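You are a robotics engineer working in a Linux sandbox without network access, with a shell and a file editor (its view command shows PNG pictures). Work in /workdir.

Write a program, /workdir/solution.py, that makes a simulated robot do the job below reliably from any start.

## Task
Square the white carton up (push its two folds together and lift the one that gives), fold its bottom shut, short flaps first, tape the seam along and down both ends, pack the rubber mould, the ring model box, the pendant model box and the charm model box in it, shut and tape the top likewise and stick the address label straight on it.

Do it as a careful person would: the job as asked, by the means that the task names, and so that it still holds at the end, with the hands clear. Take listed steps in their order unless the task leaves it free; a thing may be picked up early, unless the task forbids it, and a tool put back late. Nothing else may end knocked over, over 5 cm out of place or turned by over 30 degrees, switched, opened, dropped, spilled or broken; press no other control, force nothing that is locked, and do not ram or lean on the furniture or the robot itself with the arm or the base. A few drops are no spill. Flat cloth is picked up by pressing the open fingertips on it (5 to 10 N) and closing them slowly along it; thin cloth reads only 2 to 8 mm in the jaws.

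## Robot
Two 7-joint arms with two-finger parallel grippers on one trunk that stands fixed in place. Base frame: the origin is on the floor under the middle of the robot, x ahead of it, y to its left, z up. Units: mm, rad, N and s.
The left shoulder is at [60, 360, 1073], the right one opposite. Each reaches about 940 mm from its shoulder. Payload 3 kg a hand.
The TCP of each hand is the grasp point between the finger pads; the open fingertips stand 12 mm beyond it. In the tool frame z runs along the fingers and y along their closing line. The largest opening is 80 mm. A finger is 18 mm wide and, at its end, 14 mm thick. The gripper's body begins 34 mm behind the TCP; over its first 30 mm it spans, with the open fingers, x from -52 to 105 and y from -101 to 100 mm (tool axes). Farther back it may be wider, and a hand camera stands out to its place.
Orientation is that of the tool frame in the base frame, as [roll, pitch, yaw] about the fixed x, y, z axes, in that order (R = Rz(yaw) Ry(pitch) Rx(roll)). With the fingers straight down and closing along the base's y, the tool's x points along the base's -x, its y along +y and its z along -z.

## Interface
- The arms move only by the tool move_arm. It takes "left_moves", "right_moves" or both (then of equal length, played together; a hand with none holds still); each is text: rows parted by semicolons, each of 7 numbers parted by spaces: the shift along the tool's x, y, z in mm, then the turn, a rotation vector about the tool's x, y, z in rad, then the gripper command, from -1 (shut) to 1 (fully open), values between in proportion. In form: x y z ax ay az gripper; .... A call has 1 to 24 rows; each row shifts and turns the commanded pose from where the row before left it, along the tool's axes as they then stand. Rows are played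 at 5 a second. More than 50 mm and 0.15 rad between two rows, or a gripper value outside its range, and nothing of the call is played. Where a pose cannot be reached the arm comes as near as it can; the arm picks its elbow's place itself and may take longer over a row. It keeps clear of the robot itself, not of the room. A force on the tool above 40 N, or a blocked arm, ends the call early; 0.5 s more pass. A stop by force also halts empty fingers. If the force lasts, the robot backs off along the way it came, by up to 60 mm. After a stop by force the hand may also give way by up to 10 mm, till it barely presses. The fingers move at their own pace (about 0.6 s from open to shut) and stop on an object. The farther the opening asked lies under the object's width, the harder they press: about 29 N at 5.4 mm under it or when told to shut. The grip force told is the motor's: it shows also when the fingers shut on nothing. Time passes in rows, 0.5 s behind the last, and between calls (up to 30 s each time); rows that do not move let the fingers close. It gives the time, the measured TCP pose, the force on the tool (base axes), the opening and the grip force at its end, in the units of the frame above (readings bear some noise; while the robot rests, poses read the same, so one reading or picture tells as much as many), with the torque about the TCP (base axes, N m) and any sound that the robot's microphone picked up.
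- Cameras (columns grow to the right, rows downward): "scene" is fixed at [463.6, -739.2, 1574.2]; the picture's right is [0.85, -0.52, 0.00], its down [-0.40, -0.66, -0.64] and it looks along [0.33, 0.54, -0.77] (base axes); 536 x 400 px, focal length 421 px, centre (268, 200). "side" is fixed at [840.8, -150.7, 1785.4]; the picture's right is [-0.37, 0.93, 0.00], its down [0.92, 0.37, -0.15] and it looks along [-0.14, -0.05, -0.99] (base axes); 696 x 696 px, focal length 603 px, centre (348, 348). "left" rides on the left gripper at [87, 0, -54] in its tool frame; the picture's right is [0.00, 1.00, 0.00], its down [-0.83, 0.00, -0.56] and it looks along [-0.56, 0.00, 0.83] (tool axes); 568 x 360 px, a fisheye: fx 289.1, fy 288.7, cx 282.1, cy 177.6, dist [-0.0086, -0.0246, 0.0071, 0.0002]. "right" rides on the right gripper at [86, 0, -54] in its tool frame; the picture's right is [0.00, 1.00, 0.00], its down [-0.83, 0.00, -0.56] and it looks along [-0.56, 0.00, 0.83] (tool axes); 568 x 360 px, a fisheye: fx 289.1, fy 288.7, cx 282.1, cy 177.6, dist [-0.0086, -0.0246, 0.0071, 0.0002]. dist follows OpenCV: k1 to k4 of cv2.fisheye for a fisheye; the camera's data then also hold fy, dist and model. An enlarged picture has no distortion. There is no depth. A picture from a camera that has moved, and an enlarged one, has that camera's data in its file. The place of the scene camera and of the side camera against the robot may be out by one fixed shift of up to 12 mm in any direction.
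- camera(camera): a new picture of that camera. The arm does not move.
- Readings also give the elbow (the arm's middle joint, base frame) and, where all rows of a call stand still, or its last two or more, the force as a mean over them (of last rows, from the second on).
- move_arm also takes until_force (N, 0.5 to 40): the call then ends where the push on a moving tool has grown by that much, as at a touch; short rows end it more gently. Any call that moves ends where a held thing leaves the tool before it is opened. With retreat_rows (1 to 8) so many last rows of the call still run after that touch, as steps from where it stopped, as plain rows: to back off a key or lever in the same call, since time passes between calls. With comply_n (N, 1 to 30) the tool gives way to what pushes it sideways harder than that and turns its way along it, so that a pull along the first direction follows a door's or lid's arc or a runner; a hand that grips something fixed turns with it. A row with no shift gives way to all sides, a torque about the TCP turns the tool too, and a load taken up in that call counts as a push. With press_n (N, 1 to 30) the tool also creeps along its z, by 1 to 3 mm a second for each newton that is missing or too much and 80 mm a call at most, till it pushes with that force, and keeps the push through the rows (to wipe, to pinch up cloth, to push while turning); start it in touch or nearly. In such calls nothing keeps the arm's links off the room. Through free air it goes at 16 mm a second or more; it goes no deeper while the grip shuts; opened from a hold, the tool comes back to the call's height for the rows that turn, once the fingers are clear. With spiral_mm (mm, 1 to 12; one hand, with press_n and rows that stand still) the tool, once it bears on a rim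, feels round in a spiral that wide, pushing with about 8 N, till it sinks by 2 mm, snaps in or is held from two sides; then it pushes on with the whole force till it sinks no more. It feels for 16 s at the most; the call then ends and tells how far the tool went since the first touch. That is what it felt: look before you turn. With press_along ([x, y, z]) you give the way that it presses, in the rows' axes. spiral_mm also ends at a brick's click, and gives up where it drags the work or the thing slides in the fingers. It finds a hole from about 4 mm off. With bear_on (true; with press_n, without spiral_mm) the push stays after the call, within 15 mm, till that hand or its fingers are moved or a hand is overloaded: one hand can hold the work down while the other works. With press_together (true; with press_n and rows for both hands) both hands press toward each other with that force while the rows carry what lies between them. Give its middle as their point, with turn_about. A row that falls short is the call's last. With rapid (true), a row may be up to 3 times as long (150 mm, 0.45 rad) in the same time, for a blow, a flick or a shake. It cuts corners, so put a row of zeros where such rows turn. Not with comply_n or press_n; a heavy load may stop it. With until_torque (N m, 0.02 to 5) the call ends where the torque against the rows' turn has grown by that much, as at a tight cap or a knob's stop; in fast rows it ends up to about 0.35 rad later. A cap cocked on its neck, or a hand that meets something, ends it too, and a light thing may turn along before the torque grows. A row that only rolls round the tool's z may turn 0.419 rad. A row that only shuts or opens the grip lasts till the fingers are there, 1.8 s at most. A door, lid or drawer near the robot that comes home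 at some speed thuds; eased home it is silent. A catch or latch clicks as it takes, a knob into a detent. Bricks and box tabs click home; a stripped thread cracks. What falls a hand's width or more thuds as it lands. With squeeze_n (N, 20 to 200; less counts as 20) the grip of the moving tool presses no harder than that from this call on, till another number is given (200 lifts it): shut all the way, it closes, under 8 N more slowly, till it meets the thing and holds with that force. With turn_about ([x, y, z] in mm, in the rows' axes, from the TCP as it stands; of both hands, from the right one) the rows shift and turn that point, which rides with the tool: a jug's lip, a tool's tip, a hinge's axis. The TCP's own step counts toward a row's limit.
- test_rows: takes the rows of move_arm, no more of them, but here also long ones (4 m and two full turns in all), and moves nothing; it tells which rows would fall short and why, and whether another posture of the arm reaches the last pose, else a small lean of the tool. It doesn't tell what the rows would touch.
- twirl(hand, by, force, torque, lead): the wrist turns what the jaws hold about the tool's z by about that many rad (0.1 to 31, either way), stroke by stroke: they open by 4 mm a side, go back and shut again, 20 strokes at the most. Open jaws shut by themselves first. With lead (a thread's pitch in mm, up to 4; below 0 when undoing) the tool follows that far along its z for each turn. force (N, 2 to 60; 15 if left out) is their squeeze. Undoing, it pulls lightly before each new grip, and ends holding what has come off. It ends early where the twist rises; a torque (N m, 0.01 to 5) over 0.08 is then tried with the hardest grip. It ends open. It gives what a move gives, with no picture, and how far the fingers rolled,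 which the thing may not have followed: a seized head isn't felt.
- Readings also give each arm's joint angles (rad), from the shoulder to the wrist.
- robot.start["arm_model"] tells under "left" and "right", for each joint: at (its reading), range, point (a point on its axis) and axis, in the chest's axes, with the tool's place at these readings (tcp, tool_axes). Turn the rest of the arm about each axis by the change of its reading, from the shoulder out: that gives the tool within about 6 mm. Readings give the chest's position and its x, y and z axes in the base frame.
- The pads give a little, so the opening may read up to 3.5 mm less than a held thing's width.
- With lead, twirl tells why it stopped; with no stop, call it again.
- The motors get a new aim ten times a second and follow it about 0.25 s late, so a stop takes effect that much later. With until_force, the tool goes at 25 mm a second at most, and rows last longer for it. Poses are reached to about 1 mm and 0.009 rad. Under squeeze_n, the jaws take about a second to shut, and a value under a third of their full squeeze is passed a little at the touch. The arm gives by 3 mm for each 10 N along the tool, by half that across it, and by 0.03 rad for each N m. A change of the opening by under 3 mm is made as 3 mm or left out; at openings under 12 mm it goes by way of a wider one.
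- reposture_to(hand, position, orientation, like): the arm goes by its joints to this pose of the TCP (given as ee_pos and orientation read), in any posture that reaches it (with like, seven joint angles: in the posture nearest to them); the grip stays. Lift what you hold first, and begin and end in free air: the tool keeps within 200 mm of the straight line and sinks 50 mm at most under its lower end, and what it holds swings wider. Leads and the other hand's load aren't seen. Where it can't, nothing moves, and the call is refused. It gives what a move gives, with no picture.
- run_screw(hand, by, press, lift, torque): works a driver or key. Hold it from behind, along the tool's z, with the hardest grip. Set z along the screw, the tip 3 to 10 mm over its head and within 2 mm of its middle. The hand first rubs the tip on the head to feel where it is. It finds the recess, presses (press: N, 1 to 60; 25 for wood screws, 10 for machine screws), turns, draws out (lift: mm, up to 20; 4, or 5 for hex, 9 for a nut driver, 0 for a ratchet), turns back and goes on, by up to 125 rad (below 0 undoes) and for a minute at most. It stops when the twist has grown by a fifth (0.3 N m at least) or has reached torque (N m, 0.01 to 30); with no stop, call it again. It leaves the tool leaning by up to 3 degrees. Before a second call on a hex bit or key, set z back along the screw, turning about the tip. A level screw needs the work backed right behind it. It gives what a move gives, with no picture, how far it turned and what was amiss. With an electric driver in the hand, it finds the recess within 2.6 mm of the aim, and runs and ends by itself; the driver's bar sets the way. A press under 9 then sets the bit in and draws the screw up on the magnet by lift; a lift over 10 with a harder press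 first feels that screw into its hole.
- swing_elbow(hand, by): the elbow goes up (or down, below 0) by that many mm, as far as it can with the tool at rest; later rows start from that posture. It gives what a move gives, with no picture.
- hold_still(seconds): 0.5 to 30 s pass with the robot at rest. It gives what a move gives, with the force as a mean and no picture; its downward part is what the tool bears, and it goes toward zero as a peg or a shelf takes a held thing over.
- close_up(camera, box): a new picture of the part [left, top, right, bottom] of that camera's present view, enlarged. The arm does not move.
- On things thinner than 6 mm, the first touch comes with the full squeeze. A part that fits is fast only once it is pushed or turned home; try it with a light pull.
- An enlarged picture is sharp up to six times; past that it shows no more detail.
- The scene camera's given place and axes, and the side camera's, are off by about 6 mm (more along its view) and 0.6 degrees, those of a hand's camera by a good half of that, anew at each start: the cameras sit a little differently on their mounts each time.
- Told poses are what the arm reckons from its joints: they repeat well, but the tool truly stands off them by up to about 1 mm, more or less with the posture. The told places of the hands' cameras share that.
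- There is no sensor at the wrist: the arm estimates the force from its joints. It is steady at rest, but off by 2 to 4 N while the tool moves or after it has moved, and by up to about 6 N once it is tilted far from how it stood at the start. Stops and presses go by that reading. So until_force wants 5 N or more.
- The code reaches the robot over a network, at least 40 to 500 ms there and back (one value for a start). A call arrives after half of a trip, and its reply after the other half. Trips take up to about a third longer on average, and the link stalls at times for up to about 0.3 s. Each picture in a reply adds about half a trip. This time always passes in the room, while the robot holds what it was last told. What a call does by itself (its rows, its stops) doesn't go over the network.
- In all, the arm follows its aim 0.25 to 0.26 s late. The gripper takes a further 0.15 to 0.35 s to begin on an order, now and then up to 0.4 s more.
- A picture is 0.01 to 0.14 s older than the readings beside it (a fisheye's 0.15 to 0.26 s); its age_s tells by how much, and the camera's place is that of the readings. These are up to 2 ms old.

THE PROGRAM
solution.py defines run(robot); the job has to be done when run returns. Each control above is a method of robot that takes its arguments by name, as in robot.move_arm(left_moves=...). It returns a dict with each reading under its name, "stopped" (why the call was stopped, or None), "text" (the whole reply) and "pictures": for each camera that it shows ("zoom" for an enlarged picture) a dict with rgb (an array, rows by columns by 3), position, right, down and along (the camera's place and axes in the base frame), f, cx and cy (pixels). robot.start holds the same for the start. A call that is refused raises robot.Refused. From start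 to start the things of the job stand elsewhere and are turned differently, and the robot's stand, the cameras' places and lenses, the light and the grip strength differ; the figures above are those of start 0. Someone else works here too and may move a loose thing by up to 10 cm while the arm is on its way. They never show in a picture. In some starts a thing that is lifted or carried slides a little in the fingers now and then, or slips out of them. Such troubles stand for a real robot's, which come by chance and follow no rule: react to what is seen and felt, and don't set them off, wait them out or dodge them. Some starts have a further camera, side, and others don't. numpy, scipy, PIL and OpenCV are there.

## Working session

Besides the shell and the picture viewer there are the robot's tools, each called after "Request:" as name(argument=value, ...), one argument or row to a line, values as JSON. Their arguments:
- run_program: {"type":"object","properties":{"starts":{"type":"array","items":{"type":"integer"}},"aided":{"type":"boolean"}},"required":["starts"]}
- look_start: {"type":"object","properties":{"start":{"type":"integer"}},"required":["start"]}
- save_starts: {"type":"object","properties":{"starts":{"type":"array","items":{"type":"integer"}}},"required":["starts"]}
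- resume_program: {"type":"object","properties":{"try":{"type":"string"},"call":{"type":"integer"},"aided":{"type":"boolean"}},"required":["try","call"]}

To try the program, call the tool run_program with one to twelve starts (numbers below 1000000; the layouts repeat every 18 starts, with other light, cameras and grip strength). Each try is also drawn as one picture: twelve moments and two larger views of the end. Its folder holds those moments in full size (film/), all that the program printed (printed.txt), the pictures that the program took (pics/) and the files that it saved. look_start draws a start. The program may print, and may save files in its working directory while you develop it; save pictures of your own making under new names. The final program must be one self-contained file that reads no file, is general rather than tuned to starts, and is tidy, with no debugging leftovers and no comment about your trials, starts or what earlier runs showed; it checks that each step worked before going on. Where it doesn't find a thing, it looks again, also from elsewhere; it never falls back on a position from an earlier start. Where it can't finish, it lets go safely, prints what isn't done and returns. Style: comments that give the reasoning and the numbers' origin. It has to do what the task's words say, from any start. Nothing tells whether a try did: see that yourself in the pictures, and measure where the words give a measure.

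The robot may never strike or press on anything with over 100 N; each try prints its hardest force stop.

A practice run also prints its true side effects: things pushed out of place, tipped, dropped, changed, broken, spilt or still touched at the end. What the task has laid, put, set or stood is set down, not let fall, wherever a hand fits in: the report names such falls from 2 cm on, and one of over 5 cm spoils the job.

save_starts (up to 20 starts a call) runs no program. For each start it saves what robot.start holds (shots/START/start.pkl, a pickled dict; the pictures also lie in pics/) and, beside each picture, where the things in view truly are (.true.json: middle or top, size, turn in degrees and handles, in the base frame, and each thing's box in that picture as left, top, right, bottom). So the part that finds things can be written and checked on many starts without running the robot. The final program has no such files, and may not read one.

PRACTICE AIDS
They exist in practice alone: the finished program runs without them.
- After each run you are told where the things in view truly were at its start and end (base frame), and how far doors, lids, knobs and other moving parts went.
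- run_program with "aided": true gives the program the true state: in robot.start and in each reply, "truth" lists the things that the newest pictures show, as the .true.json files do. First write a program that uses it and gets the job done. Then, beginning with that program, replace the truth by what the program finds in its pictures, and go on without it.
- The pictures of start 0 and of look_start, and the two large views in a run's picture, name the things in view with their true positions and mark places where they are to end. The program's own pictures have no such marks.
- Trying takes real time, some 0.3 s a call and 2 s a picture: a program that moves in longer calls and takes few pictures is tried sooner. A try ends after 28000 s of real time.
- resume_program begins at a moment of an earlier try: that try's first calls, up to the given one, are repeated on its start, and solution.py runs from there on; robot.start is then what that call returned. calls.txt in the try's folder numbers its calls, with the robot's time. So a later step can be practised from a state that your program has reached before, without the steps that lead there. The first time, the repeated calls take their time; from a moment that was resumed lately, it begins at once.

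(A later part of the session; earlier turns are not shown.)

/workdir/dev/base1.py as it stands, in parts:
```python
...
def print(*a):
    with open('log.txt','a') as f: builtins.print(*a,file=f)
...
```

```bash
cd /workdir && cat src/e_eyes.py
```

```text
# ---------------------------------------------------------------- finding things

class Thing:
    """What to look for: the colour and shape of a telling part, and the room the whole takes up."""

    def __init__(self, colour, shape, bulk=None, detail=None):
        self.colour, self.shape, self.bulk = colour, shape, shape if bulk is None else bulk
        self.detail, self.size = detail, np.ptp(shape, (0, 1))

    def locate(self, guess, pictures, rise):
        if self.detail is None:
            return locate(self.shape, guess, pictures, self.colour, rise=rise)
        return locate(np.vstack([self.shape, self.detail]), guess, pictures, None, rise=rise)


GOODS = {"rubber mould": Thing("green", brick(66, 48, 21)),
         "ring model box": Thing("red", brick(52, 52, 36)),
         "pendant model box": Thing("blue", brick(70, 48, 30)),
         "charm model box": Thing("amber", brick(60, 45, 30))}
CORE = spot(121, 26.5, 55)      # of the gun's roll
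# The flat carton lies on its left part only. The gun is known by its handle (x toward its
# roll), the feeder by the label on it (x away from the label's free end).
THINGS = {"carton": Thing("white", boxes((-178, 30, -122, 122, 6, 7), (-80, 178, -123, 123, 11, 12),
                                          (-180, 180, -47, 47, 6, 8))),
          "gun": Thing("red", boxes((-64, 64, -10.5, 10.5, 14, 44)),
                       boxes((-66, 70, -12, 12, 0, 46), (66, 178, -30, 82, 0, 59), (150, 242, -48, 25, 0, 59)),
                       CORE @ disc(35.7)),
          "feeder": Thing("white", boxes((-57, 57, -38, 38, 74.5, 75)),
                          boxes((-33, 86, -61, 61, 0, 76), (-57, -33, -38, 38, 70, 76))),
          **GOODS}
# How things may come to rest after a fall: the goods on any face, the gun on its edge or upside down.
RESTS = {name: [Thing(thing.colour, brick(*np.delete(thing.size, up), thing.size[up])) for up in (2, 0, 1)]
         for name, thing in GOODS.items()}
EDGEWAYS = Pose(vec(0, 29, 18), turn(Y, -6.5) @ turn(X, 90))
PLATE = wire(58, (230, 28), (150, -41), (46, -40), (46, 15), (168, 27), (226, 40))      # on top when upside down
RESTS["gun"] = [THINGS["gun"], Thing("red", EDGEWAYS @ (brick(128, 21, 32) + 13 * Z), EDGEWAYS @ THINGS["gun"].bulk),
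                Thing("red", boxes((-64, 46, -10.5, 10.5, 14, 44)), Pose(58 * Z, turn(X, 180)) @ THINGS["gun"].bulk,
                      PLATE)]
UNDERSIDE = boxes((105, 137, -70, -45, 50, 58))     # where the roll shows beside the plate of a gun upside down
LEAFLET = Pose(0 * Z, turn(Y, 30)) @ boxes((0, 3, -210, 210, 0, 300))      # an A3 sheet, leaning back
CAMERA = vec(86.5, 0, -54)      # in the tool frame; it looks 34 degrees past the fingers' direction
# Camera x, y, heading and angle from the vertical. They cover the arms' common reach, and their
# headings differ widely so that they also show how the cameras are mounted.
SURVEY = {"left": ((430, 250, 0, 25), (460, -60, 60, 30), (480, 0, -15, 18), (600, 420, -80, 45)),
          "right": ((500, -240, 10, 22), (600, -200, -75, 35), (430, -520, 0, 25), (600, -580, 80, 45))}


def viewpoint(place, yaw, angle):
    R = lean(turn(Z, yaw) @ X, angle - 34)
    return Pose(place - R @ CAMERA, R)


def carton_shape(lower, upper, skew=90):
    """The opened carton: how far in the flaps of each end are, and the angle between its walls.

    The flaps are listed as far, left, near, right. Shut ones join, as tape hides their seam.
    """
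    parts = []
    sides = 2 * [(LENGTH / 2, WIDTH / 2, SHORT_CREASE), (WIDTH / 2, LENGTH / 2, LONG_CREASE)]
    for k, (out, half, height) in enumerate(sides):
        side = spot(0, 0, 0, 90 * k)
        parts.append(side @ boxes((out, out + BOARD, -half, half, -height, height)))
        for end, angle in ((-1, lower[k]), (1, upper[k])):
            crease = side @ Pose(vec(out + BOARD / 2, 0, height), turn(Y, -angle))
            parts.append(crease @ brick(BOARD, 2 * half - 4, FLAP + (angle == 90)) * (1, 1, end))
    return np.vstack(parts) @ np.array([X, vec(cos(skew), sin(skew), 0), Z])


class Eyes:
    """The hand cameras and what they have found; keeps the rig's picture of the room up to date."""

    def __init__(self, rig):
        self.rig = rig
        self.mounts, self.bench_colour, self.places, self.heights = {}, {}, {}, {}
        self.things, self.rounds = dict(THINGS), dict.fromkeys(HANDS, 0)
        self.lifted = set()                             # the things that may have fallen over
        self.top = self.front = self.right = self.left = None
        self.lower = self.upper = self.skew = None      # of the carton, once it is opened

    def shoot(self, hand):
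        rig = self.rig
        picture = Picture(rig.robot.camera(camera=hand)["pictures"][hand], hand)
        jaw = rig.opening(hand) / 2
        finger = boxes((-11, 11, jaw - 2, jaw + 19, -34, 13), (-14, 16, jaw - 3, jaw + 35, -34, -12),
                       (-30, 33, 0, 100, -45, -31))
        picture.hide(rig.pose(hand) @ np.vstack([finger, finger * (1, -1, 1)]))
        if rig.load[hand] is not None:
            picture.hide(rig.pose(hand) @ (1.15 * rig.load[hand][None, :, :3]))
        picture.hide(np.array([ball[:3] + 0.9 * ball[3] * (2 * CORNERS - 1) @ picture.pose.R.T
                               for ball in rig.other_arm(hand)[0]
                               if (picture.pose.inverse() @ ball[:3])[2] > ball[3]]).reshape(-1, 8, 3))
        if self.mounts:
            picture.pose = picture.told @ self.mounts[hand]
            picture.sort_colours(self.bench_colour[hand])
        return picture

    def look(self, hand, target, yaw, distance=360, angle=35):
        """A picture of a point, from as near that heading as the arm comes with ease."""
        views = []
        for aside in (0, -20, 20, -45, 45, -75, 75):
            for slant in (angle, angle - 15, angle + 10):
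                ray = turn(Z, yaw + aside) @ vec(sin(slant), 0, -cos(slant))
                # The fingers hide the far side of the picture, so the camera aims beyond the point.
                views.append([viewpoint(target - distance * ray, yaw + aside, slant + 8)])
        self.rig.travel(hand, *views)
        return self.shoot(hand)

    def look_round(self, hand):
        """Pictures of that hand's half of the bench, from other places each time."""
        dx, dy, turned = ((0, 0, 0), (-30, 40, 10), (-30, -40, -10))[self.rounds[hand] % 3]
        self.rounds[hand] += 1
        self.rig.park(OTHER[hand])
        pictures = []
        for x, y, yaw, angle in SURVEY[hand]:
            self.rig.travel(hand, [viewpoint(vec(x + dx, y + dy, 1180), yaw + turned, angle)])
            pictures.append(self.shoot(hand))
        return pictures

    def survey(self):
        """Calibrates the cameras and finds the bench and all on it."""
        rig = self.rig
        lowest = min(rig.pose(hand).p[2] for hand in HANDS)
        rig.room["bench"] = boxes((200, 2000, -1500, 1500, 0, min(lowest, 980) - 40))
        pictures = self.look_round("left") + self.look_round("right")
        details = shared_details(pictures, lowest - 270)
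        self.mounts, points = calibrate(pictures, *details)
        for hand in HANDS:
            pixels = np.vstack([p.rgb[p.seen > 0.99] for p in pictures if p.hand == hand]).astype(float)
            self.bench_colour[hand] = np.median(pixels[pixels[:, 0] > 1.4 * pixels[:, 2]], axis=0)
        for picture in pictures:
            picture.pose = picture.told @ self.mounts[picture.hand]
            picture.sort_colours(self.bench_colour[picture.hand])
        # The lowest dense layer of details is the flat carton; each thing found then tells the height better.
        z = points[:, 2]
        self.top = z[np.mean(np.abs(z - z[:, None]) < 6, axis=1) > 0.08].min() - 5
        self.furnish(pictures, points, rise=8)
        seen = self.top - 1

        probes = [Pose(p, lean(X, 0)) for p in self.free_spots(vec(500, -400, 0), 50)]
        room = clearance(carried(*stacked(probes), OPEN_HAND), rig.obstacles("bench"))
        rig.travel("right", *[[probes[i] + 50 * Z, probes[i]] for i in np.flatnonzero(room > 20)[:30]])
        self.top = rig.touch("right", -75 * Z).p[2] - TIP - 0.5
        rig.shift("right", 120 * Z)
        self.mounts, points = calibrate(pictures, *details, rise=self.top - seen)
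        for picture in pictures:
            picture.pose = picture.told @ self.mounts[picture.hand]
        self.furnish(pictures, points)

    def furnish(self, pictures, points, rise=0):
        cells = plan(self.top, 2)
        bench = shown(pictures, cells, "bench") > 0.5
        self.front = cells[stretch(bench.sum(1), 0.3)[0], 0, 0]
        self.right, self.left = cells[0, stretch(bench.sum(0), 0.3), 1]
        # The benches on either side are not mapped; the arms keep above and off them.
        self.rig.room["bench"] = boxes((self.front, 2000, -1500, 1500, 0, self.top))
        self.rig.room["neighbours"] = boxes(*[
            (self.front + back, 2000, edge + side * aside, side * 1500, 0, self.top + height)
            for edge, side in ((self.left, 1), (self.right, -1))
            for back, aside, height in ((0, 30, 45), (300, 100, 280))])
        for name in THINGS:
            if not self.recognise(name, pictures, rise):
                raise Trouble("the %s was not found" % name)
            if rise:
                self.top = np.median(list(self.heights.values()))
        self.find_leaflet(pictures, points)

    def find_leaflet(self, pictures, points):
        """Its print gives many details in one leaning plane; its outline then gives its ends."""
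        points = points[(points[:, 1] < self.left) & (points[:, 1] > self.right) & (points[:, 0] > self.front)]
        points = points[distances(points, self.rig.obstacles("leaflet")) > 15]
        votes = []
        for yaw in range(-45, 46):
            local = spot(0, 0, self.top, yaw).inverse() @ points
            foot = local[:, 0] - local[:, 2] * sin(30) / cos(30)
            for x in foot[::len(foot) // 40 + 1]:
                along = local[np.abs(foot - x) < 4, 1]
                votes.append((len(along), x, np.percentile(along, [5, 95]).mean(), yaw))
        if votes:
            _, x, y, yaw = max(votes)
            guess = spot(0, 0, self.top, yaw) @ spot(x, y, 0)
            self.rig.room["leaflet"] = locate(LEAFLET, guess, pictures, "white", 40)[0] @ LEAFLET

    def recognise(self, name, pictures, rise=2):
        """Finds a thing in these pictures, where it was or else anywhere; gives its pose or None."""
        if name == "carton" and self.skew:
            return self.measure_carton(pictures)
        known, rig = self.things[name], self.rig

        def guesses():
            if name in self.places:
                yield known, spot(*self.places[name].p[:2], self.top, self.places[name].yaw)
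            others = np.reshape(rig.obstacles(name, "bench", "neighbours"), (-1, 8, 3))
            rest = [picture.without(others) for picture in pictures]
            for thing in RESTS[name] if name in self.lifted else [known]:
                for guess in search(thing.shape, rest, thing.colour, self.top, rig.obstacles(name)):
                    yield thing, self.facing(name, guess, pictures)
                    if name in GOODS:
                        yield thing, guess @ spot(0, 0, 0, 70)

        def fits():
            for thing, guess in guesses():
                pose, share = thing.locate(guess, pictures, rise)
                # The label's red band is too narrow to tell its ends apart before the fit.
                yield (thing, self.facing(name, pose, pictures) if name == "feeder" else pose), share

        found = best_fit(fits(), 0.6)
        if found:
            self.things[name], place = found
            self.heights[name] = place.p[2]
            # The cameras' places are least sure along their view, so that is the way to the bench.
            view = np.mean([unit(place.p - picture.pose.p) for picture in pictures], axis=0)
            return self.place(name, place + view * (self.top - place.p[2]) / view[2])

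    def place(self, name, pose):
        opened = name == "carton" and self.skew
        bulk = carton_shape(self.lower, self.upper, self.skew) if opened else self.things[name].bulk
        self.places[name], self.rig.room[name] = pose, pose @ bulk
        return pose

    def measure_carton(self, pictures):
        """Fits the opened carton's pose, skew and upper flaps, from where it was or near there."""
        was = self.places["carton"]

        def pose(numbers):
            return Pose(was.p + vec(*numbers[:2], 0), turn(Z, numbers[2]) @ was.R)

        def model(numbers):
            return pose(numbers) @ carton_shape(self.lower, numbers[4:], numbers[3])

        def fits():
            spread = vec(14, 14, 4, 6, *np.where(self.upper == 90, 0, 14))
            shifts = np.mgrid[-90:91:45, -90:91:45, -24:25:24].reshape(3, -1).T
            for shift in shifts[np.argsort(norm(shifts / spread[:3]))[:35]]:
                numbers, share = fit(model, vec(*shift, self.skew, *self.upper), spread, pictures)
                # One edge may pass for another, so a fit far from where it was has to be the better.
                yield numbers, share - 0.12 * (norm(numbers[:2]) > 25)

        numbers = best_fit(fits(), 0.65)
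        if numbers is not None:
            self.skew, self.upper = numbers[3], numbers[4:]
            return self.place("carton", pose(numbers))

    def flap(self, k, pictures):
        """The angle of an upper flap. A fit only tries angles near the expected one; this tries all."""
        def support(angle):
            upper = np.where(np.arange(4) == k, angle, self.upper)
            shape = self.places["carton"] @ carton_shape(self.lower, upper, self.skew)
            return sum((picture.edges(shape, None, 2)[2].max(1) - 0.6).sum() for picture in pictures)

        # A flap in view adds about 50 at its true angle.
        best = max(range(-8, 91, 4), key=support)
        if support(best) > support(self.upper[k]) + 25:
            self.expect(k, best)
        return self.upper[k]

    def expect(self, flaps, angles):
        """Takes it that some upper flaps now stand at such angles."""
        self.upper = self.upper.copy()
        self.upper[flaps] = angles
        self.place("carton", self.places["carton"])

    def taped(self, end, picture):
        """Whether tape runs along half the seam and some 45 mm down that end (1: far, -1: near).

        Tape has over three times as much red to its blue as the card beside it. On the lid the
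        glare of a lamp may bleach half of it.
        """
        lid = np.linspace(vec(5 * end, 0, LID), vec(100 * end, 0, LID), 12)
        wall = np.linspace(vec(OUTER[0] * end, 0, LID - 10), vec(OUTER[0] * end, 0, LID - 48), 12)
        points = np.vstack([lid, wall]) + vec(0, -45, 45)[:, None, None] * Y
        warmth = sample(picture.shade, picture.project(self.places["carton"] @ points)) @ vec(0, 1, -1) / 1.5
        on_lid, on_wall = (warmth[0] - warmth[1:].mean(0)).reshape(2, -1)
        return np.mean(on_lid > 0.2) > 0.4 and np.mean(on_wall > 0.35) > 0.8

    def sees_packed(self, name):
        """Looks down into the open carton for one of the goods; a quarter of its top will do."""
        carton = self.places["carton"]
        picture = self.look("right", carton.p, carton.yaw, 380, 5)
        inside = np.insert(np.dstack(np.mgrid[-100:101:2, -72:73:2]), 2, 0, axis=2)
        return 4 * shown([picture], carton @ inside, GOODS[name].colour).sum() > 650

    @staticmethod
    def facing(name, guess, pictures):
        """Settles which way round an oblong lies."""
        def evidence(pose):
            if name == "gun":
                roll = np.vstack([boxes((100, 145, 5, 45, 50, 58)), UNDERSIDE])
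                return shown(pictures, pose @ roll, "red", "amber").mean()
            if name == "feeder":
                return shown(pictures, pose @ boxes((-17, -10, -28, 28, 74, 75)), "red").mean()
            return pose.R[:, 0] @ vec(0.3, -1, 0)

        return max(guess, guess @ spot(0, 0, 0, 180), key=evidence)

    def find(self, name, hand, pictures):
        """Like recognise, but looks again, and then from all round, if the thing isn't seen."""
        place = self.recognise(name, pictures) if pictures else None
        for yaw, angle in ((0, 25), (-90 * SIDE[hand], 15)):
            if not place and name in self.places:
                place = self.recognise(name, [self.look(hand, self.places[name].p, yaw, 420, angle)])
        for each in (hand, OTHER[hand]):
            place = place or self.recognise(name, self.look_round(each))
        if not place:
            raise Trouble("the %s was not found" % name)
        return place

    def find_face(self, name, hand):
        """On which face one of the goods has come to rest; from one side, two of them may look alike."""
        place = self.places[name]
        pictures = [self.look(hand, place.p, yaw, 320, angle) for yaw, angle in ((0, 5), (-60, 35))]
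        self.things[name], pose, _ = max(((thing, *thing.locate(place @ spot(0, 0, 0, yaw), pictures, 2))
                                          for thing in RESTS[name] for yaw in (0, 90)), key=lambda each: each[2])
        self.place(name, spot(*pose.p[:2], self.top, pose.yaw))
        self.lifted.discard(name)

    def free_spots(self, near, margin, swept=()):
        """Points well within the bench's edges with so much room round them, the nearest first."""
        points = plan(self.top, 16).reshape(-1, 3)
        x, y = points.T[:2]
        points = points[np.min([x - self.front, y - self.right, self.left - y], axis=0) > min(margin, 55)]
        room = distances(points, self.rig.obstacles("bench"))
        for ball in swept:
            if ball[2] - ball[3] < self.top + 50:
                room = np.minimum(room, norm(points[:, :2] - ball[:2]) - ball[3])
        return sorted(points[room > margin], key=lambda p: norm((p - near)[:2]))
```

```bash
cd /workdir && python3 - <<'P'
import cv2,numpy as np,glob
fs=['1/v01_fail','1/v02_fail','12/v01_fail','12/v02_g','12/v03_g','12/v06_fail','15/v02_fail','15/v03_g','15/v04_fail','5/v01_fail','5/v02_fail','9/v04_fail','16/v01_fail','16/v02_g','16/v03_g','16/v05_fail']
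ims=[]
for f in fs:
    im=cv2.imread(f'runs/118_start{f}.png'); im=cv2.resize(im,(400,340)); cv2.putText(im,f,(5,20),0,0.6,(0,255,255),2); ims.append(im)
cv2.imwrite('tmp/m.png',np.vstack([np.hstack(ims[i:i+4]) for i in range(0,16,4)]))
P
```

```text
(no output)
```

View /workdir/tmp/m.png

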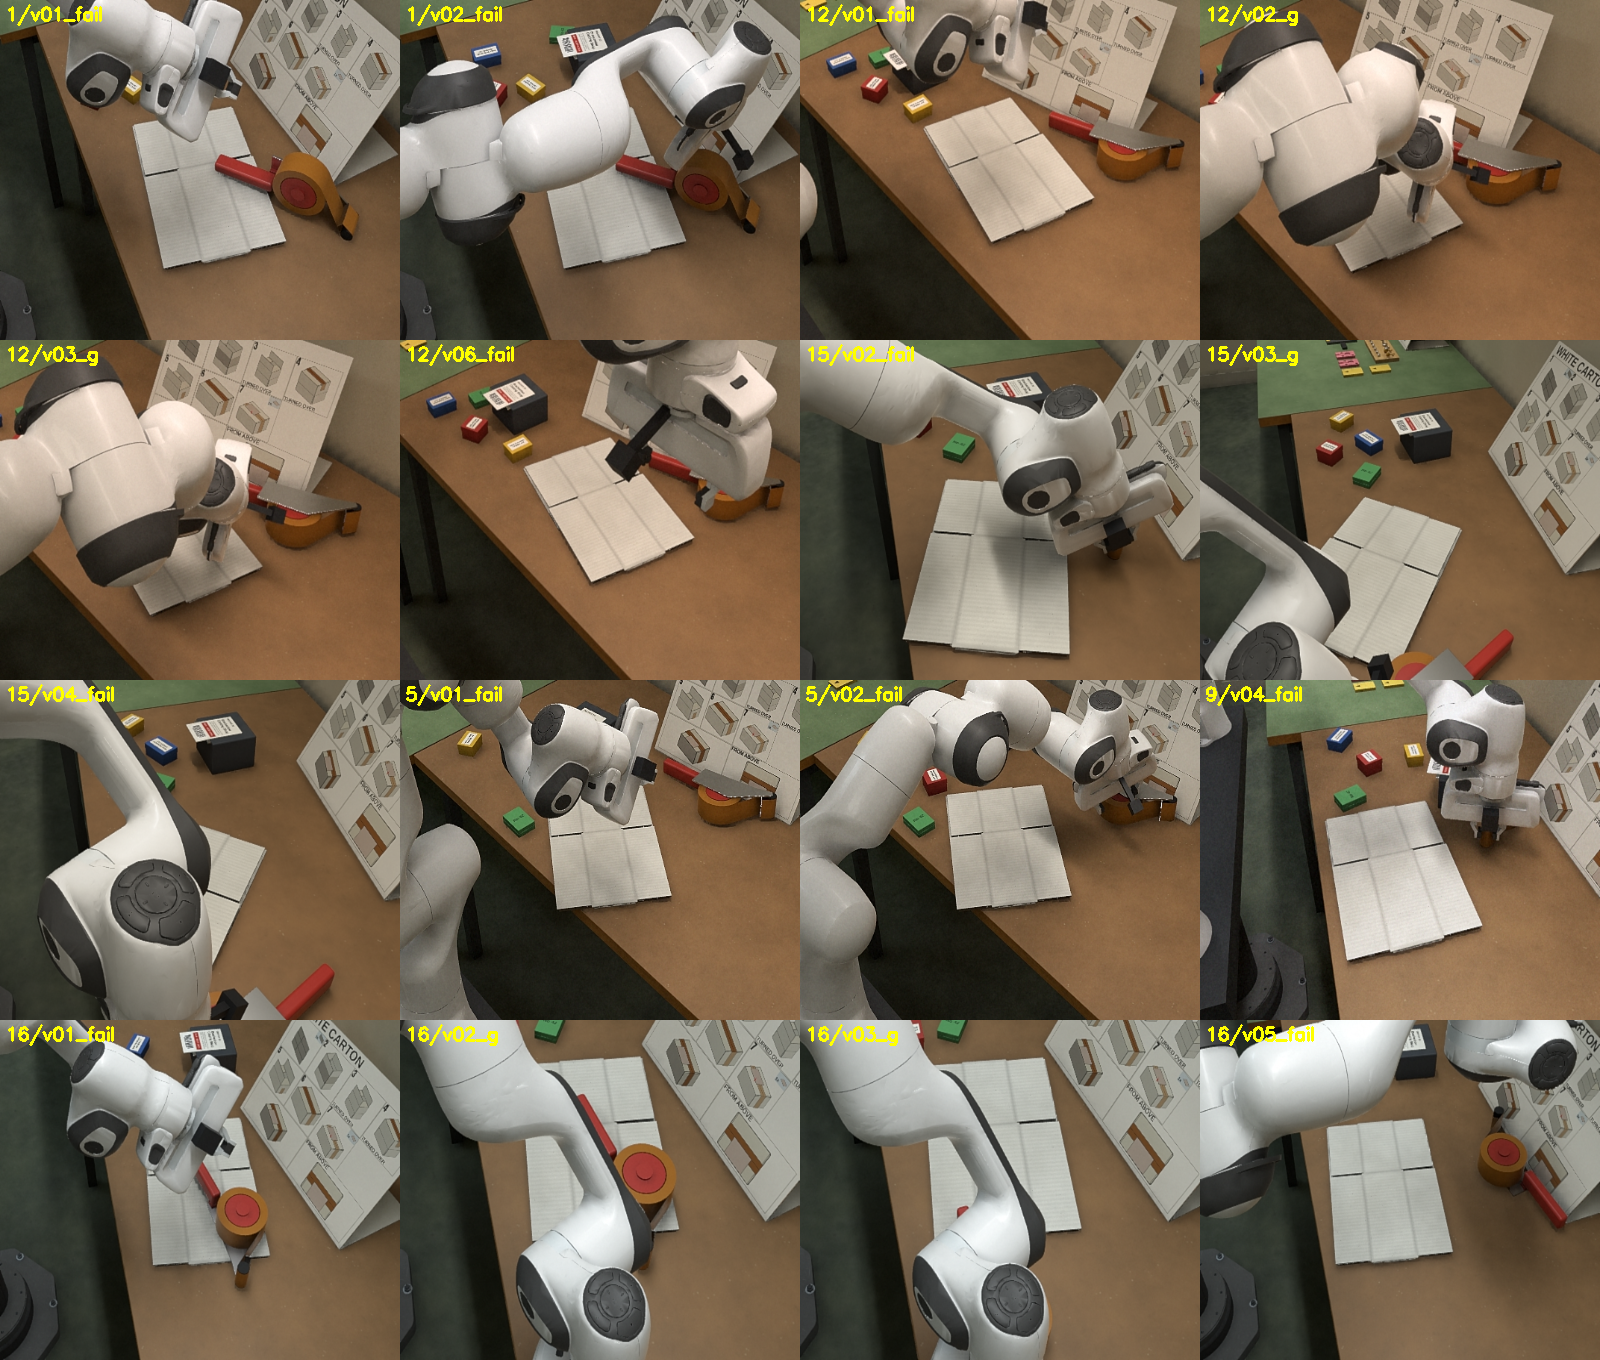

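```bash
cd /workdir && cat dev/tidy.py; cat dev/pm.py; cat src/c_sight.py
```

```text
"""rebuilds Eyes from the pictures of a tidy run: e=tidy('108_start113'); p=e.pic(1044)"""
import json
exec(open('/workdir/dev/off.py').read())
def tidy(run):
    robot=Fake(); rig=Rig(robot); e=Eyes(rig)
    def campose(d): return Pose(vec(*d['position']),Rotation.from_matrix(np.column_stack([d[k] for k in('right','down','along')])).as_matrix())
    M={h:rig.pose(h).inverse()@campose(START['pictures'][h]) for h in HANDS}
    rig.other_arm=lambda h:np.zeros((1,0,4))
    def pic(n,o=80):
        f=glob.glob('/workdir/runs/%s/pics/%03d_*.png'%(run,n))[0]; h=f.split('_')[-1][:-4]; d=json.load(open(f[:-3]+'json')); d['rgb']=cv2.imread(f)[:,:,::-1].copy()
        P=campose(d)@M[h].inverse(); rig.reading=dict(START,**{h+'_ee_pos':P.p,h+'_orientation':Rotation.from_matrix(P.R).as_euler('xyz'),h+'_opening':o})
        robot.camera=lambda camera:{'pictures':{h:d}}; return e.shoot(h)
    N=sorted({int(f.split('/')[-1].split('_')[0]) for f in glob.glob('/workdir/runs/%s/pics/*.png'%run)})[1:9]
    e.look_round=lambda h:[pic(n) for n in (N[:4] if h=='left' else N[4:])]
    rig.park=rig.shift=lambda *a,**k:0; rig.travel=lambda h,*p:p[0]; rig.touch=lambda *a:Pose(vec(0,0,752.5))
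    e.survey(); e.pic=pic; return e
import sys,glob
from PIL import Image, ImageDraw
run=sys.argv[1]; ns=[int(a) for a in sys.argv[2:]]
W,H=568,360
m=Image.new('RGB',(W*3,H*((len(ns)+2)//3)))
for i,n in enumerate(ns):
    f=glob.glob('runs/%s/pics/%03d_*.png'%(run,n))[0]
    im=Image.open(f).convert('RGB')
    ImageDraw.Draw(im).text((5,5),f.split('/')[-1],fill=(255,255,0))
    m.paste(im,(W*(i%3),H*(i//3)))
m.save('tmp/m.png')
# ---------------------------------------------------------------- sight

CELL = 1.25     # mm a cell of the plan, about a pixel of a hand camera at working distance
PLAN = np.dstack(np.mgrid[200:1200:CELL, -950:650:CELL])    # all that the hands can reach

# Colours as log(red / green) and log(blue / green), less the same of the bench top,
# which takes out each camera's exposure and colour cast.
HUES = {"bench": (0, 0), "grey": (-0.26, 0.32), "green": (-0.75, -0.11), "red": (0.6, 0.23),
        "blue": (-0.57, 0.76), "amber": (0.04, -0.5)}


def plan(z, stride=1):
    return np.insert(PLAN[::stride, ::stride], 2, z, axis=2)


def sample(image, pixels):
    return cv2.remap(image, pixels.astype(np.float32), None, cv2.INTER_LINEAR)


class Picture:
    """A hand camera's picture without distortion; seen marks what the robot doesn't hide."""

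    def __init__(self, data, hand):
        self.hand = hand
        self.told = Pose(data["position"], np.column_stack([data[k] for k in ("right", "down", "along")]))
        self.pose, self.f = self.told, data["f"]
        self.rgb, self.centre = data["rgb"], vec(data["cx"], data["cy"])
        self.seen = np.ones(self.rgb.shape[:2], np.float32)
        if data.get("model") == "fisheye":
            self.centre = vec(420, 280)
            lens = np.array([[self.f, 0, data["cx"]], [0, data["fy"], data["cy"]], Z])
            plain = np.array([[self.f, 0, 420], [0, self.f, 280], Z])
            pixels = np.dstack(cv2.fisheye.initUndistortRectifyMap(
                lens, vec(*data["dist"]), np.eye(3), plain, (840, 560), cv2.CV_32FC1))
            self.rgb, self.seen = sample(self.rgb, pixels), sample(self.seen, pixels)

    def project(self, points):
        local = self.pose.inverse() @ points
        return self.centre + self.f * local[..., :2] / np.maximum(local[..., 2:], 5)

    def outline(self, shape):
        image = np.zeros(self.seen.shape, np.float32)
        for corners in self.project(shape):
            cv2.fillConvexPoly(image, cv2.convexHull(np.int32(corners * 16)), 1, shift=4)
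        return image

    def hide(self, shape):
        self.seen = self.seen * (1 - self.outline(shape))

    def without(self, shape):
        """A copy that leaves out what lies in line with a shape."""
        rest = copy(self)
        rest.hide(shape)
        return rest

    def sort_colours(self, bench):
        """Shares each pixel out among the colours; grey is white where it outshines the bench."""
        light = np.log((cv2.GaussianBlur(np.float32(self.rgb), (0, 0), 0.6) + 2) / np.float32(bench + 2))
        hue = light[..., ::2] - light[..., 1:2]
        self.shade = cv2.GaussianBlur(np.dstack([light[..., 1], 1.5 * hue]), (0, 0), 0.7)
        shares = softmax([-30 * ((hue - np.float32(h)) ** 2).sum(-1) for h in HUES.values()], axis=0)
        colours = dict(zip(HUES, shares))
        # A blurred border passes through other hues on its way to the bench's.
        for name in ("green", "red", "blue", "amber"):
            colours[name] = np.minimum(cv2.dilate(colours[name], np.ones((5, 5))), 1 - shares[0])
        colours["white"] = colours["grey"] * expit(15 * light[..., 1])
        colours["dark"] = colours.pop("grey") - colours["white"]
        self.colours = {name: np.uint8(255 * share + 0.5) for name, share in colours.items()}

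    def share(self, *colours):
        return sum(np.float32(self.colours[name]) for name in colours) / 255

    def edges(self, shape, colour, reach):
        """How much the picture shows of an edge at each mm across the visible edges of a shape.

        With a colour, only the outline counts, and only where that colour ends. Gives which
        points of the rim were used, their normals (in mm a pixel) and the strengths.
        """
        points, ways, owners = rim(shape)
        pixels = self.project(points)[:, None]
        normal = unit(self.project(points + ways)[:, None] - pixels)[..., ::-1] * (1, -1)
        used = sample(cv2.erode(self.seen, np.ones((9, 9))), pixels)[:, 0] > 0.99
        if colour:
            inside = self.outline(shape)
            sense = sample(inside, pixels - 2.5 * normal) - sample(inside, pixels + 2.5 * normal)
            used &= np.abs(sense[:, 0]) > 0.9
            normal = normal * np.sign(sense)[..., None]
        used &= ~screened(points, owners, self.pose.p, shape)
        pixels, normal = pixels[used], normal[used]
        scale = norm(points[used] - self.pose.p)[:, None, None] / self.f
        line = pixels + np.arange(-reach, reach + 1)[:, None] * normal / scale
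        strength = np.zeros(line.shape[:2])
        if used.any():
            image = self.share(colour) if colour else self.shade
            drop = sample(image, line - 1.3 * normal) - sample(image, line + 1.3 * normal)
            strength = np.maximum(drop, 0) if colour else 1 - np.exp(-(norm(drop) / 0.12) ** 2)
            strength *= sample(cv2.erode(self.seen, np.ones((7, 7))), line)
        return used, (normal * scale)[:, 0], strength


def rim(shape):
    """Points every 5 mm along a shape's edges, the directions of the edges there, and their boxes."""
    start, end = shape[:, EDGES].reshape(-1, 2, 3).transpose(1, 0, 2)
    count = norm(end - start).round() // 5
    edge, step = np.nonzero(np.arange(count.max()) < count[:, None])
    way = (end - start)[edge]
    return start[edge] + way * ((step + 0.5) / count[edge])[:, None], unit(way), edge // len(EDGES)


def screened(points, owners, eye, shape):
    """Which points of a shape's rim lie behind one of its boxes, or where another joins on."""
    hidden = np.zeros(len(points), bool)
    for k, corners in enumerate(shape):
        sides = corners[[4, 2, 1]] - corners[0]
        start, way = np.array([points - corners[0], unit(eye - points)]) @ np.linalg.inv(sides)
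        grown = np.where(owners == k, -0.05, 0.3)[:, None] / norm(sides)
        cuts = np.sort(np.array([-grown - start, 1 + grown - start]) / (way + 1e-9), axis=0)
        hidden |= cuts[1].min(1) > np.maximum(cuts[0].max(1), 0)
    return hidden


def climb(changes, slopes, offsets, strength, blurs):
    """Moves several sets of changes uphill in edge strength; gives the one that ends highest.

    A change shifts each point across its edge by offsets + change @ slopes. The points are
    drawn to the edges near them, as far as the blur reaches; those with none near don't count.
    """
    steps = np.arange(strength.shape[1])
    for blur in blurs:
        soft = gaussian_filter1d(np.dstack([strength, strength * steps]), blur, axis=1, mode="constant")
        floor = 0.2 / (1 + blur)
        for _ in range(6):
            across = offsets + changes @ slopes
            mass, moment = sample(soft, np.dstack([across, np.indices(across.shape)[1]])).transpose(2, 0, 1)
            square = (slopes * (mass / (mass + floor))[:, None]) @ slopes.T + blur ** 2 * np.eye(len(slopes))
            pull = ((moment - mass * offsets) / (mass + floor)) @ slopes.T
            changes = np.linalg.solve(square, pull[..., None])[..., 0]
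    return changes[np.argmax(np.log(mass + floor).sum(1) - norm(changes) ** 2 / 2)]


def fit(model, guess, spread, pictures, colour=None):
    """Varies the numbers of model(numbers), a shape, till its edges lie on those in the pictures.

    spread tells how far each number may be off; the first is a length. Gives the numbers and
    the share of the edges that fit.
    """
    rng, change = np.random.default_rng(0), np.zeros(len(guess))
    for width, tries in ((1, 60), (0.6, 30), (0.2, 6), (0, 1)):
        numbers, reach = guess + change * spread, int(4 * width * spread[0]) + 6
        shape = model(numbers)
        points, ways, _ = rim(shape)
        varied = np.array([rim(model(numbers + 0.01 * step))[0] for step in np.diag(spread)])
        used, normals, strength = zip(*[picture.edges(shape, colour, reach) for picture in pictures])
        slopes = np.hstack([((picture.project(varied[:, u]) - picture.project(points[u])) * n).sum(-1) / 0.01
                            for picture, u, n in zip(pictures, used, normals)])
        strength = np.vstack(strength)
        if len(strength) < 8:
            return guess, 0
        few = slice(None, None, len(strength) * tries // 20000 + 1)
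        change = climb(change + width * rng.normal(size=(tries, len(guess))), slopes[:, few],
                       (reach - change @ slopes)[few], strength[few], np.geomspace(1 + width * spread[0] / 2, 1, 4))
    # A shape that is off lengthwise still fits along its sides, so its ends count separately.
    sides = np.abs(np.vstack([ways[u] for u in used]) @ unit(shape[0, 4] - shape[0, 0])) > 0.7
    fits = strength[:, reach - 2:reach + 3].max(1) > 0.35
    return guess + change * spread, min(fits[part].sum() / (part.sum() + 3) for part in (sides, ~sides))


def best_fit(fits, least):
    """The first of some fits that is plainly right, else the best if it reaches that share."""
    best = None
    plain = least + 0.2
    for found, share in fits:
        if share > least:
            best, least = found, share
        if share > plain:
            break
    return best


def locate(shape, guess, pictures, colour, reach=8, rise=0):
    """Fits the pose of a shape that stands upright, its height within rise."""
    swing = min(np.degrees(reach / norm(shape[..., :2]).max()), 20)
    numbers, share = fit(lambda v: spot(*v) @ shape, vec(*guess.p, guess.yaw),
                         vec(reach, reach, rise, swing), pictures, colour)
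    return spot(*numbers), share


def shown(pictures, points, *colours):
    """For a table of points, the share of the pictures seeing them that show such colours."""
    both = 0
    for picture in pictures:
        both += sample(np.dstack([picture.share(*colours) * picture.seen, picture.seen]), picture.project(points))
    return both[..., 0] / (both[..., 1] + 0.05)


def stretch(counts, share):
    """First and last index of the run of counts that most exceeds a share of their greatest."""
    total = np.append(0, np.cumsum(counts - share * counts.max()))
    end = np.argmax(total - np.minimum.accumulate(total))
    return [total[:end].argmin(), end - 1]


def search(shape, pictures, colour, z, taken):
    """The poses at which a shape's top best covers a colour, with bench or floor round it.

    White amid the colour counts too, as the boxes bear labels. A thing's sides show in some
    pictures only, which squaring the shares plays down. Nothing is sought within the shape taken.
    """
    half, cells = np.ptp(shape, (0, 1))[:2] / 2, plan(z + shape[..., 2].max(), 2)
    amid = cv2.morphologyEx(shown(pictures, cells, colour), cv2.MORPH_CLOSE, np.ones((17, 17)))
    inner = amid * shown(pictures, cells, *{colour, "white"}) * (distances(cells, taken) > 0)
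    outer = shown(pictures, cells, "bench", "dark")
    count = int((norm(half) + 20) / CELL / 2)
    grid = 2 * CELL * np.dstack(np.mgrid[-count:count + 1, -count:count + 1])
    scores = []
    for yaw in range(0, 180, 6):
        beyond = (np.abs(grid @ turn(Z, yaw)[:2, :2]) - half).max(-1)
        top, ring = beyond < 0, np.abs(beyond - 10) < 5
        scores.append(cv2.filter2D(inner, -1, top / top.sum()) * cv2.filter2D(outer, -1, ring / ring.sum()))
    best, yaws = np.max(scores, axis=0), 6 * np.argmax(scores, axis=0)
    for _ in range(4):
        cell = np.unravel_index(best.argmax(), best.shape)
        yield spot(*cells[cell][:2], z, yaws[cell])
        best[norm(cells - cells[cell]) < 20] = 0


def details_in(picture, z):
    """The lines of sight to a picture's 1500 plainest details, and what these look like.

    They are found in a plan at a rough bench height z, where they look alike from all sides;
    strip by strip, to spare memory.
    """
    sift, found = cv2.SIFT_create(contrastThreshold=0.015), []
    for first in range(0, PLAN.shape[1] - 80, 240):
        cells = np.insert(PLAN[:, first:first + 320], 2, z, axis=2)
        pixels = picture.project(cells)
        seen = cv2.erode(np.uint8(sample(picture.seen, pixels) > 0.99), np.ones((15, 15)))
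        seen[:, :40] = seen[:, 280:] = 0
        keys, looks = sift.detectAndCompute(sample(picture.rgb, pixels), seen)
        found += [(key.response, cells[0, 0] + CELL * vec(*key.pt[::-1], 0), looks[i]) for i, key in enumerate(keys)]
    _, places, looks = zip(*sorted(found, key=lambda each: each[0])[-1500:])
    return unit(picture.pose.inverse() @ np.array(places)), np.array(looks)


def shared_details(pictures, z):
    """Pairs of pictures that show the same detail, and their lines of sight to it."""
    rays, looks = zip(*[details_in(picture, z) for picture in pictures])
    views, local = [], []
    for i, j in zip(*np.triu_indices(len(pictures), 1)):
        for best, second in cv2.BFMatcher().knnMatch(looks[i], looks[j], 2):
            if best.distance < 0.75 * second.distance:
                views.append((i, j))
                local.append((rays[i][best.queryIdx], rays[j][best.trainIdx]))
    return np.array(views), np.array(local)


def calibrate(pictures, views, local, rise=None):
    """How the hand cameras sit on their mounts, and the places of the details they share.

    Lines of sight to a detail must meet. That says little about the height of it all;
    rise tells by how much a touch has found it higher.
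    """
    def mounts(x):
        # In units of the stated mounting errors, 3 mm and 0.35 degrees.
        return {hand: Pose(3 * v[:3], Rotation.from_rotvec(0.006 * v[3:]).as_matrix())
                for hand, v in zip(HANDS, x.reshape(2, 6))}

    def meet(x):
        cameras = [picture.told @ mounts(x)[picture.hand] for picture in pictures]
        a, b = np.array([camera.p for camera in cameras])[views.T]
        u, v = np.einsum("nkij,nkj->kni", np.array([camera.R for camera in cameras])[views], local)
        normal = np.cross(u, v)
        far = (np.cross(b - a, v) * normal).sum(1) / norm(normal) ** 2
        return ((b - a) * unit(normal)).sum(1), a + far[:, None] * u

    x = np.zeros(12)
    for gate in (15, 4, 1.5):
        close = np.abs(meet(x)[0]) < gate
        views, local = views[close], local[close]
        x = least_squares(lambda x: np.append(meet(x)[0], 0.5 * x), x, loss="soft_l1", f_scale=gate / 3).x
    if rise is not None:
        level = meet(x)[1][:, 2] + rise
        x = least_squares(lambda x: np.r_[meet(x)[0], 0.5 * x, 30 * np.median(meet(x)[1][:, 2] - level)], x).x
    return mounts(x), meet(x)[1]
```

```bash
cd /workdir && python3 - <<'P'
import pickle,glob
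for f in sorted(glob.glob('runs/118_start*/v*.pkl')):
    d=pickle.load(open(f,'rb'))
    for t in d['truth'] or []:
        if t['name']=='tape gun' or (t['name'].endswith('gun')): print(f[5:-4],{k:v for k,v in t.items() if k not in('box','name','size')})
P
for s in 15 9; do grep -A14 -m1 HAUL runs/118_start$s/log.txt | cut -c1-170; done
```

```text
118_start1/v01_fail {'centre': [792.0, -422.0, 792.0], 'yaw': -51.0, 'tilt': 90, 'foot_top_z': [719.0, 865.0], 'handles': [[734.0, -350.0, 768.0]]}
118_start1/v02_fail {'centre': [799.0, -416.0, 792.0], 'yaw': -48.0, 'tilt': 90, 'foot_top_z': [719.0, 865.0], 'handles': [[738.0, -348.0, 768.0]]}
118_start1/v03_fail {'centre': [799.0, -416.0, 792.0], 'yaw': -48.0, 'tilt': 90, 'foot_top_z': [719.0, 865.0], 'handles': [[738.0, -348.0, 768.0]]}
118_start12/v01_fail {'centre': [876.0, -414.0, 767.0], 'yaw': -73.0, 'tilt': 176, 'foot_top_z': [727.0, 808.0], 'handles': [[865.0, -320.0, 761.0]]}
118_start12/v02_g {'centre': [876.0, -414.0, 767.0], 'yaw': -73.0, 'tilt': 176, 'foot_top_z': [727.0, 808.0], 'handles': [[865.0, -320.0, 761.0]]}
118_start12/v03_g {'centre': [876.0, -414.0, 767.0], 'yaw': -73.0, 'tilt': 176, 'foot_top_z': [727.0, 808.0], 'handles': [[865.0, -320.0, 761.0]]}
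118_start12/v04_g {'centre': [876.0, -414.0, 767.0], 'yaw': -73.0, 'tilt': 176, 'foot_top_z': [727.0, 808.0], 'handles': [[865.0, -320.0, 761.0]]}
118_start12/v05_g {'centre': [876.0, -414.0, 767.0], 'yaw': -73.0, 'tilt': 176, 'foot_top_z': [727.0, 808.0], 'handles': [[865.0, -320.0, 761.0]]}
118_start12/v07_g {'centre': [876.0, -414.0, 767.0], 'yaw': -73.0, 'tilt': 176, 'foot_top_z': [727.0, 808.0], 'handles': [[865.0, -320.0, 761.0]]}
118_start12/v08_g {'centre': [575.0, -523.0, 767.0], 'yaw': -71.0, 'tilt': 176, 'foot_top_z': [726.0, 808.0], 'handles': [[560.0, -429.0, 761.0]]}
118_start12/v09_fail {'centre': [575.0, -523.0, 767.0], 'yaw': -71.0, 'tilt': 176, 'foot_top_z': [727.0, 808.0], 'handles': [[560.0, -429.0, 761.0]]}
118_start15/v01_fail {'centre': [903.0, -253.0, 770.0], 'yaw': -99.0, 'tilt': 173, 'foot_top_z': [729.0, 810.0], 'handles': [[935.0, -163.0, 765.0]]}
118_start15/v02_fail {'centre': [918.0, -255.0, 768.0], 'yaw': -112.0, 'tilt': 174, 'foot_top_z': [728.0, 809.0], 'handles': [[968.0, -175.0, 763.0]]}
118_start15/v03_g {'centre': [697.0, -601.0, 767.0], 'yaw': -155.0, 'tilt': 174, 'foot_top_z': [725.0, 810.0], 'handles': [[789.0, -577.0, 761.0]]}
118_start15/v04_fail {'centre': [704.0, -609.0, 769.0], 'yaw': -156.0, 'tilt': 177, 'foot_top_z': [736.0, 802.0], 'handles': [[796.0, -587.0, 767.0]]}
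118_start16/v01_fail {'centre': [680.0, -301.0, 780.0], 'yaw': -77.0, 'tilt': 2, 'foot_top_z': [745.0, 815.0], 'handles': [[642.0, -214.0, 783.0]]}
118_start16/v02_g {'centre': [680.0, -301.0, 780.0], 'yaw': -77.0, 'tilt': 2, 'foot_top_z': [745.0, 815.0], 'handles': [[642.0, -214.0, 783.0]]}
118_start16/v03_g {'centre': [572.0, -500.0, 769.0], 'yaw': -87.0, 'tilt': 0, 'foot_top_z': [740.0, 798.0], 'handles': [[550.0, -408.0, 769.0]]}
118_start16/v05_fail {'centre': [903.0, -254.0, 769.0], 'yaw': 103.0, 'tilt': 0, 'foot_top_z': [740.0, 798.0], 'handles': [[941.0, -342.0, 769.0]]}
118_start5/v02_fail {'centre': [886.0, -292.0, 769.0], 'yaw': -87.0, 'tilt': 180, 'foot_top_z': [740.0, 798.0], 'handles': [[898.0, -198.0, 769.0]]}
118_start5/v03_fail {'centre': [886.0, -292.0, 769.0], 'yaw': -87.0, 'tilt': 180, 'foot_top_z': [740.0, 798.0], 'handles': [[898.0, -198.0, 769.0]]}
118_start9/v01_fail {'centre': [648.0, -353.0, 769.0], 'yaw': -82.0, 'tilt': 0, 'foot_top_z': [740.0, 798.0], 'handles': [[618.0, -263.0, 769.0]]}
118_start9/v03_fail {'centre': [809.0, -160.0, 769.0], 'yaw': -115.0, 'tilt': 0, 'foot_top_z': [740.0, 798.0], 'handles': [[832.0, -68.0, 769.0]]}
118_start9/v04_fail {'centre': [789.0, -180.0, 769.0], 'yaw': -109.0, 'tilt': 0, 'foot_top_z': [740.0, 798.0], 'handles': [[804.0, -86.0, 769.0]]}
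118_start9/v05_fail {'centre': [784.0, -200.0, 769.0], 'yaw': -107.0, 'tilt': 0, 'foot_top_z': [740.0, 798.0], 'handles': [[795.0, -105.0, 769.0]]}
  HAUL [ 933. -169.  740.] -98 -1 [-302. -301.    0.]
  .right_gun t=138 r p[ 926.8 -393.   779.7] F[-0.4  1.1  0.3] o79.9
   STOP stopped in row 6 (right hand): the held thing left the tool; the commanded pose is now the measured one
Trouble: stopped in row 6 (right hand): the held thing left the tool; the commanded pose is now the measured one
OOPS #77 Trouble step/retrieve_gun/right_gun/go/move/move
fail t=142 l p[ 420.4  379.2 1180. ] F[0.4 1.4 0.9] o79.9 | r p[ 909.6 -410.1  779.6] F[-1.   0.4  1.6] o31.3
  T v02_fail carton [734, -281, 742] y-111.0 t0 Ktf=-1 lw=2 rtf=1
  .withdraw t=153 r p[ 909.2 -409.7  990.8] F[-0.3  0.  -1. ] o40.1
  see gun #86 [ 962.7 -179.   739.9] -110.3 moved 30.9 12.0 q96/1 
  see gun #90 [ 963.1 -180.6  739.9] -110.6 moved 1.6 0.3 q81/1 
  HAUL [ 963. -181.  740.] -111 -1 [-307. -296.    0.]
  .right_gun t=172 r p[ 909.5 -396.9  778.3] F[-1.   1.3  0.2] o79.9
  .right_gun t=193 r p[ 607.6 -694.   782.4] F[0.2 1.6 1.4] o22.1
  T v03_g red [697, -601, 767] y-155.0 t174 carton [708, -283, 742] y-130.0 t0 rtf=1 rw=2
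  .right_gun t=198 r p[ 577.4 -694.6  845.5] F[ 0.   1.7 -1.3] o79.9
  HAUL [829. -74. 740.] -115 1 [-189. -427.    0.]
  .right_gun t=218 r p[ 712.5 -263.6  778.5] F[-0.2 -0.6  2.1] o79.9
   STOP stopped in row 9 (right hand): the held thing left the tool; the commanded pose is now the measured one
Trouble: stopped in row 9 (right hand): the held thing left the tool; the commanded pose is now the measured one
OOPS #132 Trouble step/retrieve_gun/right_gun/go/move/move
fail t=223 l p[ 420.6  379.6 1179.8] F[-0.3 -2.9 -0.3] o79.9 | r p[ 694.7 -302.7  778.2] F[0.8 1.7 1.6] o33.6
  T v04_fail carton [486, -233, 742] y-90.0 t0 lw=2
  .withdraw t=233 r p[ 694.8 -301.5  989.3] F[ 1.   0.9 -0.7] o40.0
  see gun #141 [802.8 -92.6 740. ] -108.7 moved 32.4 6.3 q82/1 
  see gun #145 [801.8 -92.9 740. ] -108.7 moved 1.1 0.0 q85/1 
  HAUL [802. -93. 740.] -109 1 [-174. -403.    0.]
  .right_gun t=251 r p[ 706.3 -293.8  777.5] F[0.4 0.3 1.3] o79.9
   STOP stopped in row 8 (right hand): the held thing left the tool; the commanded pose is now the measured one
Trouble: stopped in row 8 (right hand): the held thing left the tool; the commanded pose is now the measured one
OOPS #151 Trouble step/retrieve_gun/right_gun/go/move/move
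```

```bash
cd /workdir && for d in $(ls -d runs/10[0-9]_* runs/11[0-4]_*); do f=$d/printed.txt; [ -f $d/log.txt ] && f=$d/log.txt; n=$(grep -cE "^Trouble" $f); echo -n "${d#runs/}:$n "; done; echo; grep -hE "^Trouble" runs/10[0-9]_*/printed.txt runs/11[0-4]_*/printed.txt | cut -c1-90 | sed -E 's/row [0-9]+/row N/' | sort | uniq -c | sort -rn; for d in runs/10[5-9]_* runs/11[0-4]_*; do if grep -qE "^Trouble" $d/printed.txt; then echo "${d#runs/}: $(grep -E '^Trouble|^Not done' $d/printed.txt | cut -c10-60 | head -5 | tr '\n' '|')"; fi; done
```

```text
100_start38:0 101_start38:0 102_start41:4 102_start42:0 102_start47:1 102_start49:5 102_start52:0 102_start61:0 102_start62:0 102_start72:0 103_start49:2 104_start49:1 105_start1:0 105_start13:0 105_start5:0 105_start9:0 106_start48:7 106_start50:7 106_start51:3 106_start53:5 106_start55:4 106_start56:1 106_start58:1 106_start60:1 107_start100:0 107_start101:0 107_start102:3 107_start103:8 107_start104:8 107_start105:0 107_start106:0 107_start107:2 108_start103:8 108_start104:1 108_start108:0 108_start109:0 108_start110:0 108_start111:0 108_start112:4 108_start113:9 109_start103:0 109_start113:0 109_start35:0 109_start58:0 110_start114:0 110_start115:2 110_start116:1 110_start117:1 110_start118:1 110_start119:0 110_start120:0 110_start121:0 111_start122:0 111_start123:2 111_start124:2 111_start125:0 111_start126:2 111_start127:0 111_start128:1 111_start129:0 112_start0:1 112_start10:1 112_start13:1 112_start16:1 112_start3:1 112_start7:1 113_start130:1 113_start131:3 113_start132:0 113_start133:0 113_start134:0 113_start135:0 113_start136:0 113_start137:1 114_start138:11 114_start139:1 114_start140:0 114_start141:8 114_start142:0 114_start143:0 114_start144:0 114_start145:0 
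     16 Trouble: the tape does not run along the seam and down both ends
     14 Trouble: the right arm cannot reach its work
      9 Trouble: stopped in row N (right hand): the held thing left the tool; the commanded pose i
      7 Trouble: the gun does not lie on its side
      7 Trouble: the carton is not as expected
      7 Trouble: stopped in row N (left hand): the held thing left the tool; the commanded pose is
      6 Trouble: the hand does not fit in
      4 Trouble: stopped (right hand): the held thing left the tool; the commanded pose is now the
      3 Trouble: stopped (left hand): the held thing left the tool; the commanded pose is now the 
      2 Trouble: there is no room to grasp the ring model box
      1 Trouble: there is no room to grasp the charm model box
      1 Trouble: the right hand did not feel what it went for
      1 Trouble: the right arm did not reach its pose
      1 Trouble: stopped in row N (right hand): the force on the tool passed its limit at 45 N (th
      1 Trouble: stopped in row N (right hand): the force on the tool passed its limit at 43 N (t
107_start102: stopped in row 5 (left hand): the held thing left t|stopped in row 5 (left hand): the held thing left t|stopped in row 4 (left hand): the held thing left t|
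107_start103: stopped (right hand): the held thing left the tool;|the right arm cannot reach its work|the right arm cannot reach its work|the right arm cannot reach its work|the right arm cannot reach its work|
107_start104: stopped in row 6 (right hand): the held thing left |the hand does not fit in|the hand does not fit in|the hand does not fit in|stopped (right hand): the held thing left the tool;|
107_start107: stopped in row 6 (right hand): the held thing left |stopped in row 4 (right hand): the held thing left |
108_start103: stopped in row 6 (right hand): the held thing left |the gun does not lie on its side|the gun does not lie on its side|the gun does not lie on its side|the gun does not lie on its side|
108_start104: stopped in row 5 (right hand): the held thing left |
108_start112: there is no room to grasp the charm model box|stopped in row 1 (right hand): the force on the too|the carton is not as expected|the tape does not run along the seam and down both |
108_start113: there is no room to grasp the ring model box|the carton is not as expected|the tape does not run along the seam and down both |the carton is not as expected|the tape does not run along the seam and down both |
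110_start115: stopped (left hand): the held thing left the tool; |stopped in row 5 (right hand): the held thing left |
110_start116: the right arm did not reach its pose|
110_start117: there is no room to grasp the ring model box|
110_start118: stopped in row 21 (right hand): the force on the to|
111_start123: stopped (left hand): the held thing left the tool; |stopped in row 6 (left hand): the held thing left t|
111_start124: stopped in row 6 (left hand): the held thing left t|the carton is not as expected|
111_start126: stopped in row 4 (left hand): the held thing left t|stopped in row 5 (right hand): the held thing left |
111_start128: stopped in row 6 (right hand): the held thing left |
113_start130: stopped in row 6 (right hand): the held thing left |
113_start131: stopped in row 5 (left hand): the held thing left t|the tape does not run along the seam and down both |stopped (right hand): the held thing left the tool;|
113_start137: the right hand did not feel what it went for|
114_start138: the tape does not run along the seam and down both |the carton is not as expected|the tape does not run along the seam and down both |the tape does not run along the seam and down both |the tape does not run along the seam and down both |
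114_start139: stopped (left hand): the held thing left the tool; |
114_start141: stopped (right hand): the held thing left the tool;|the right arm cannot reach its work|the right arm cannot reach its work|the right arm cannot reach its work|the right arm cannot reach its work|
```

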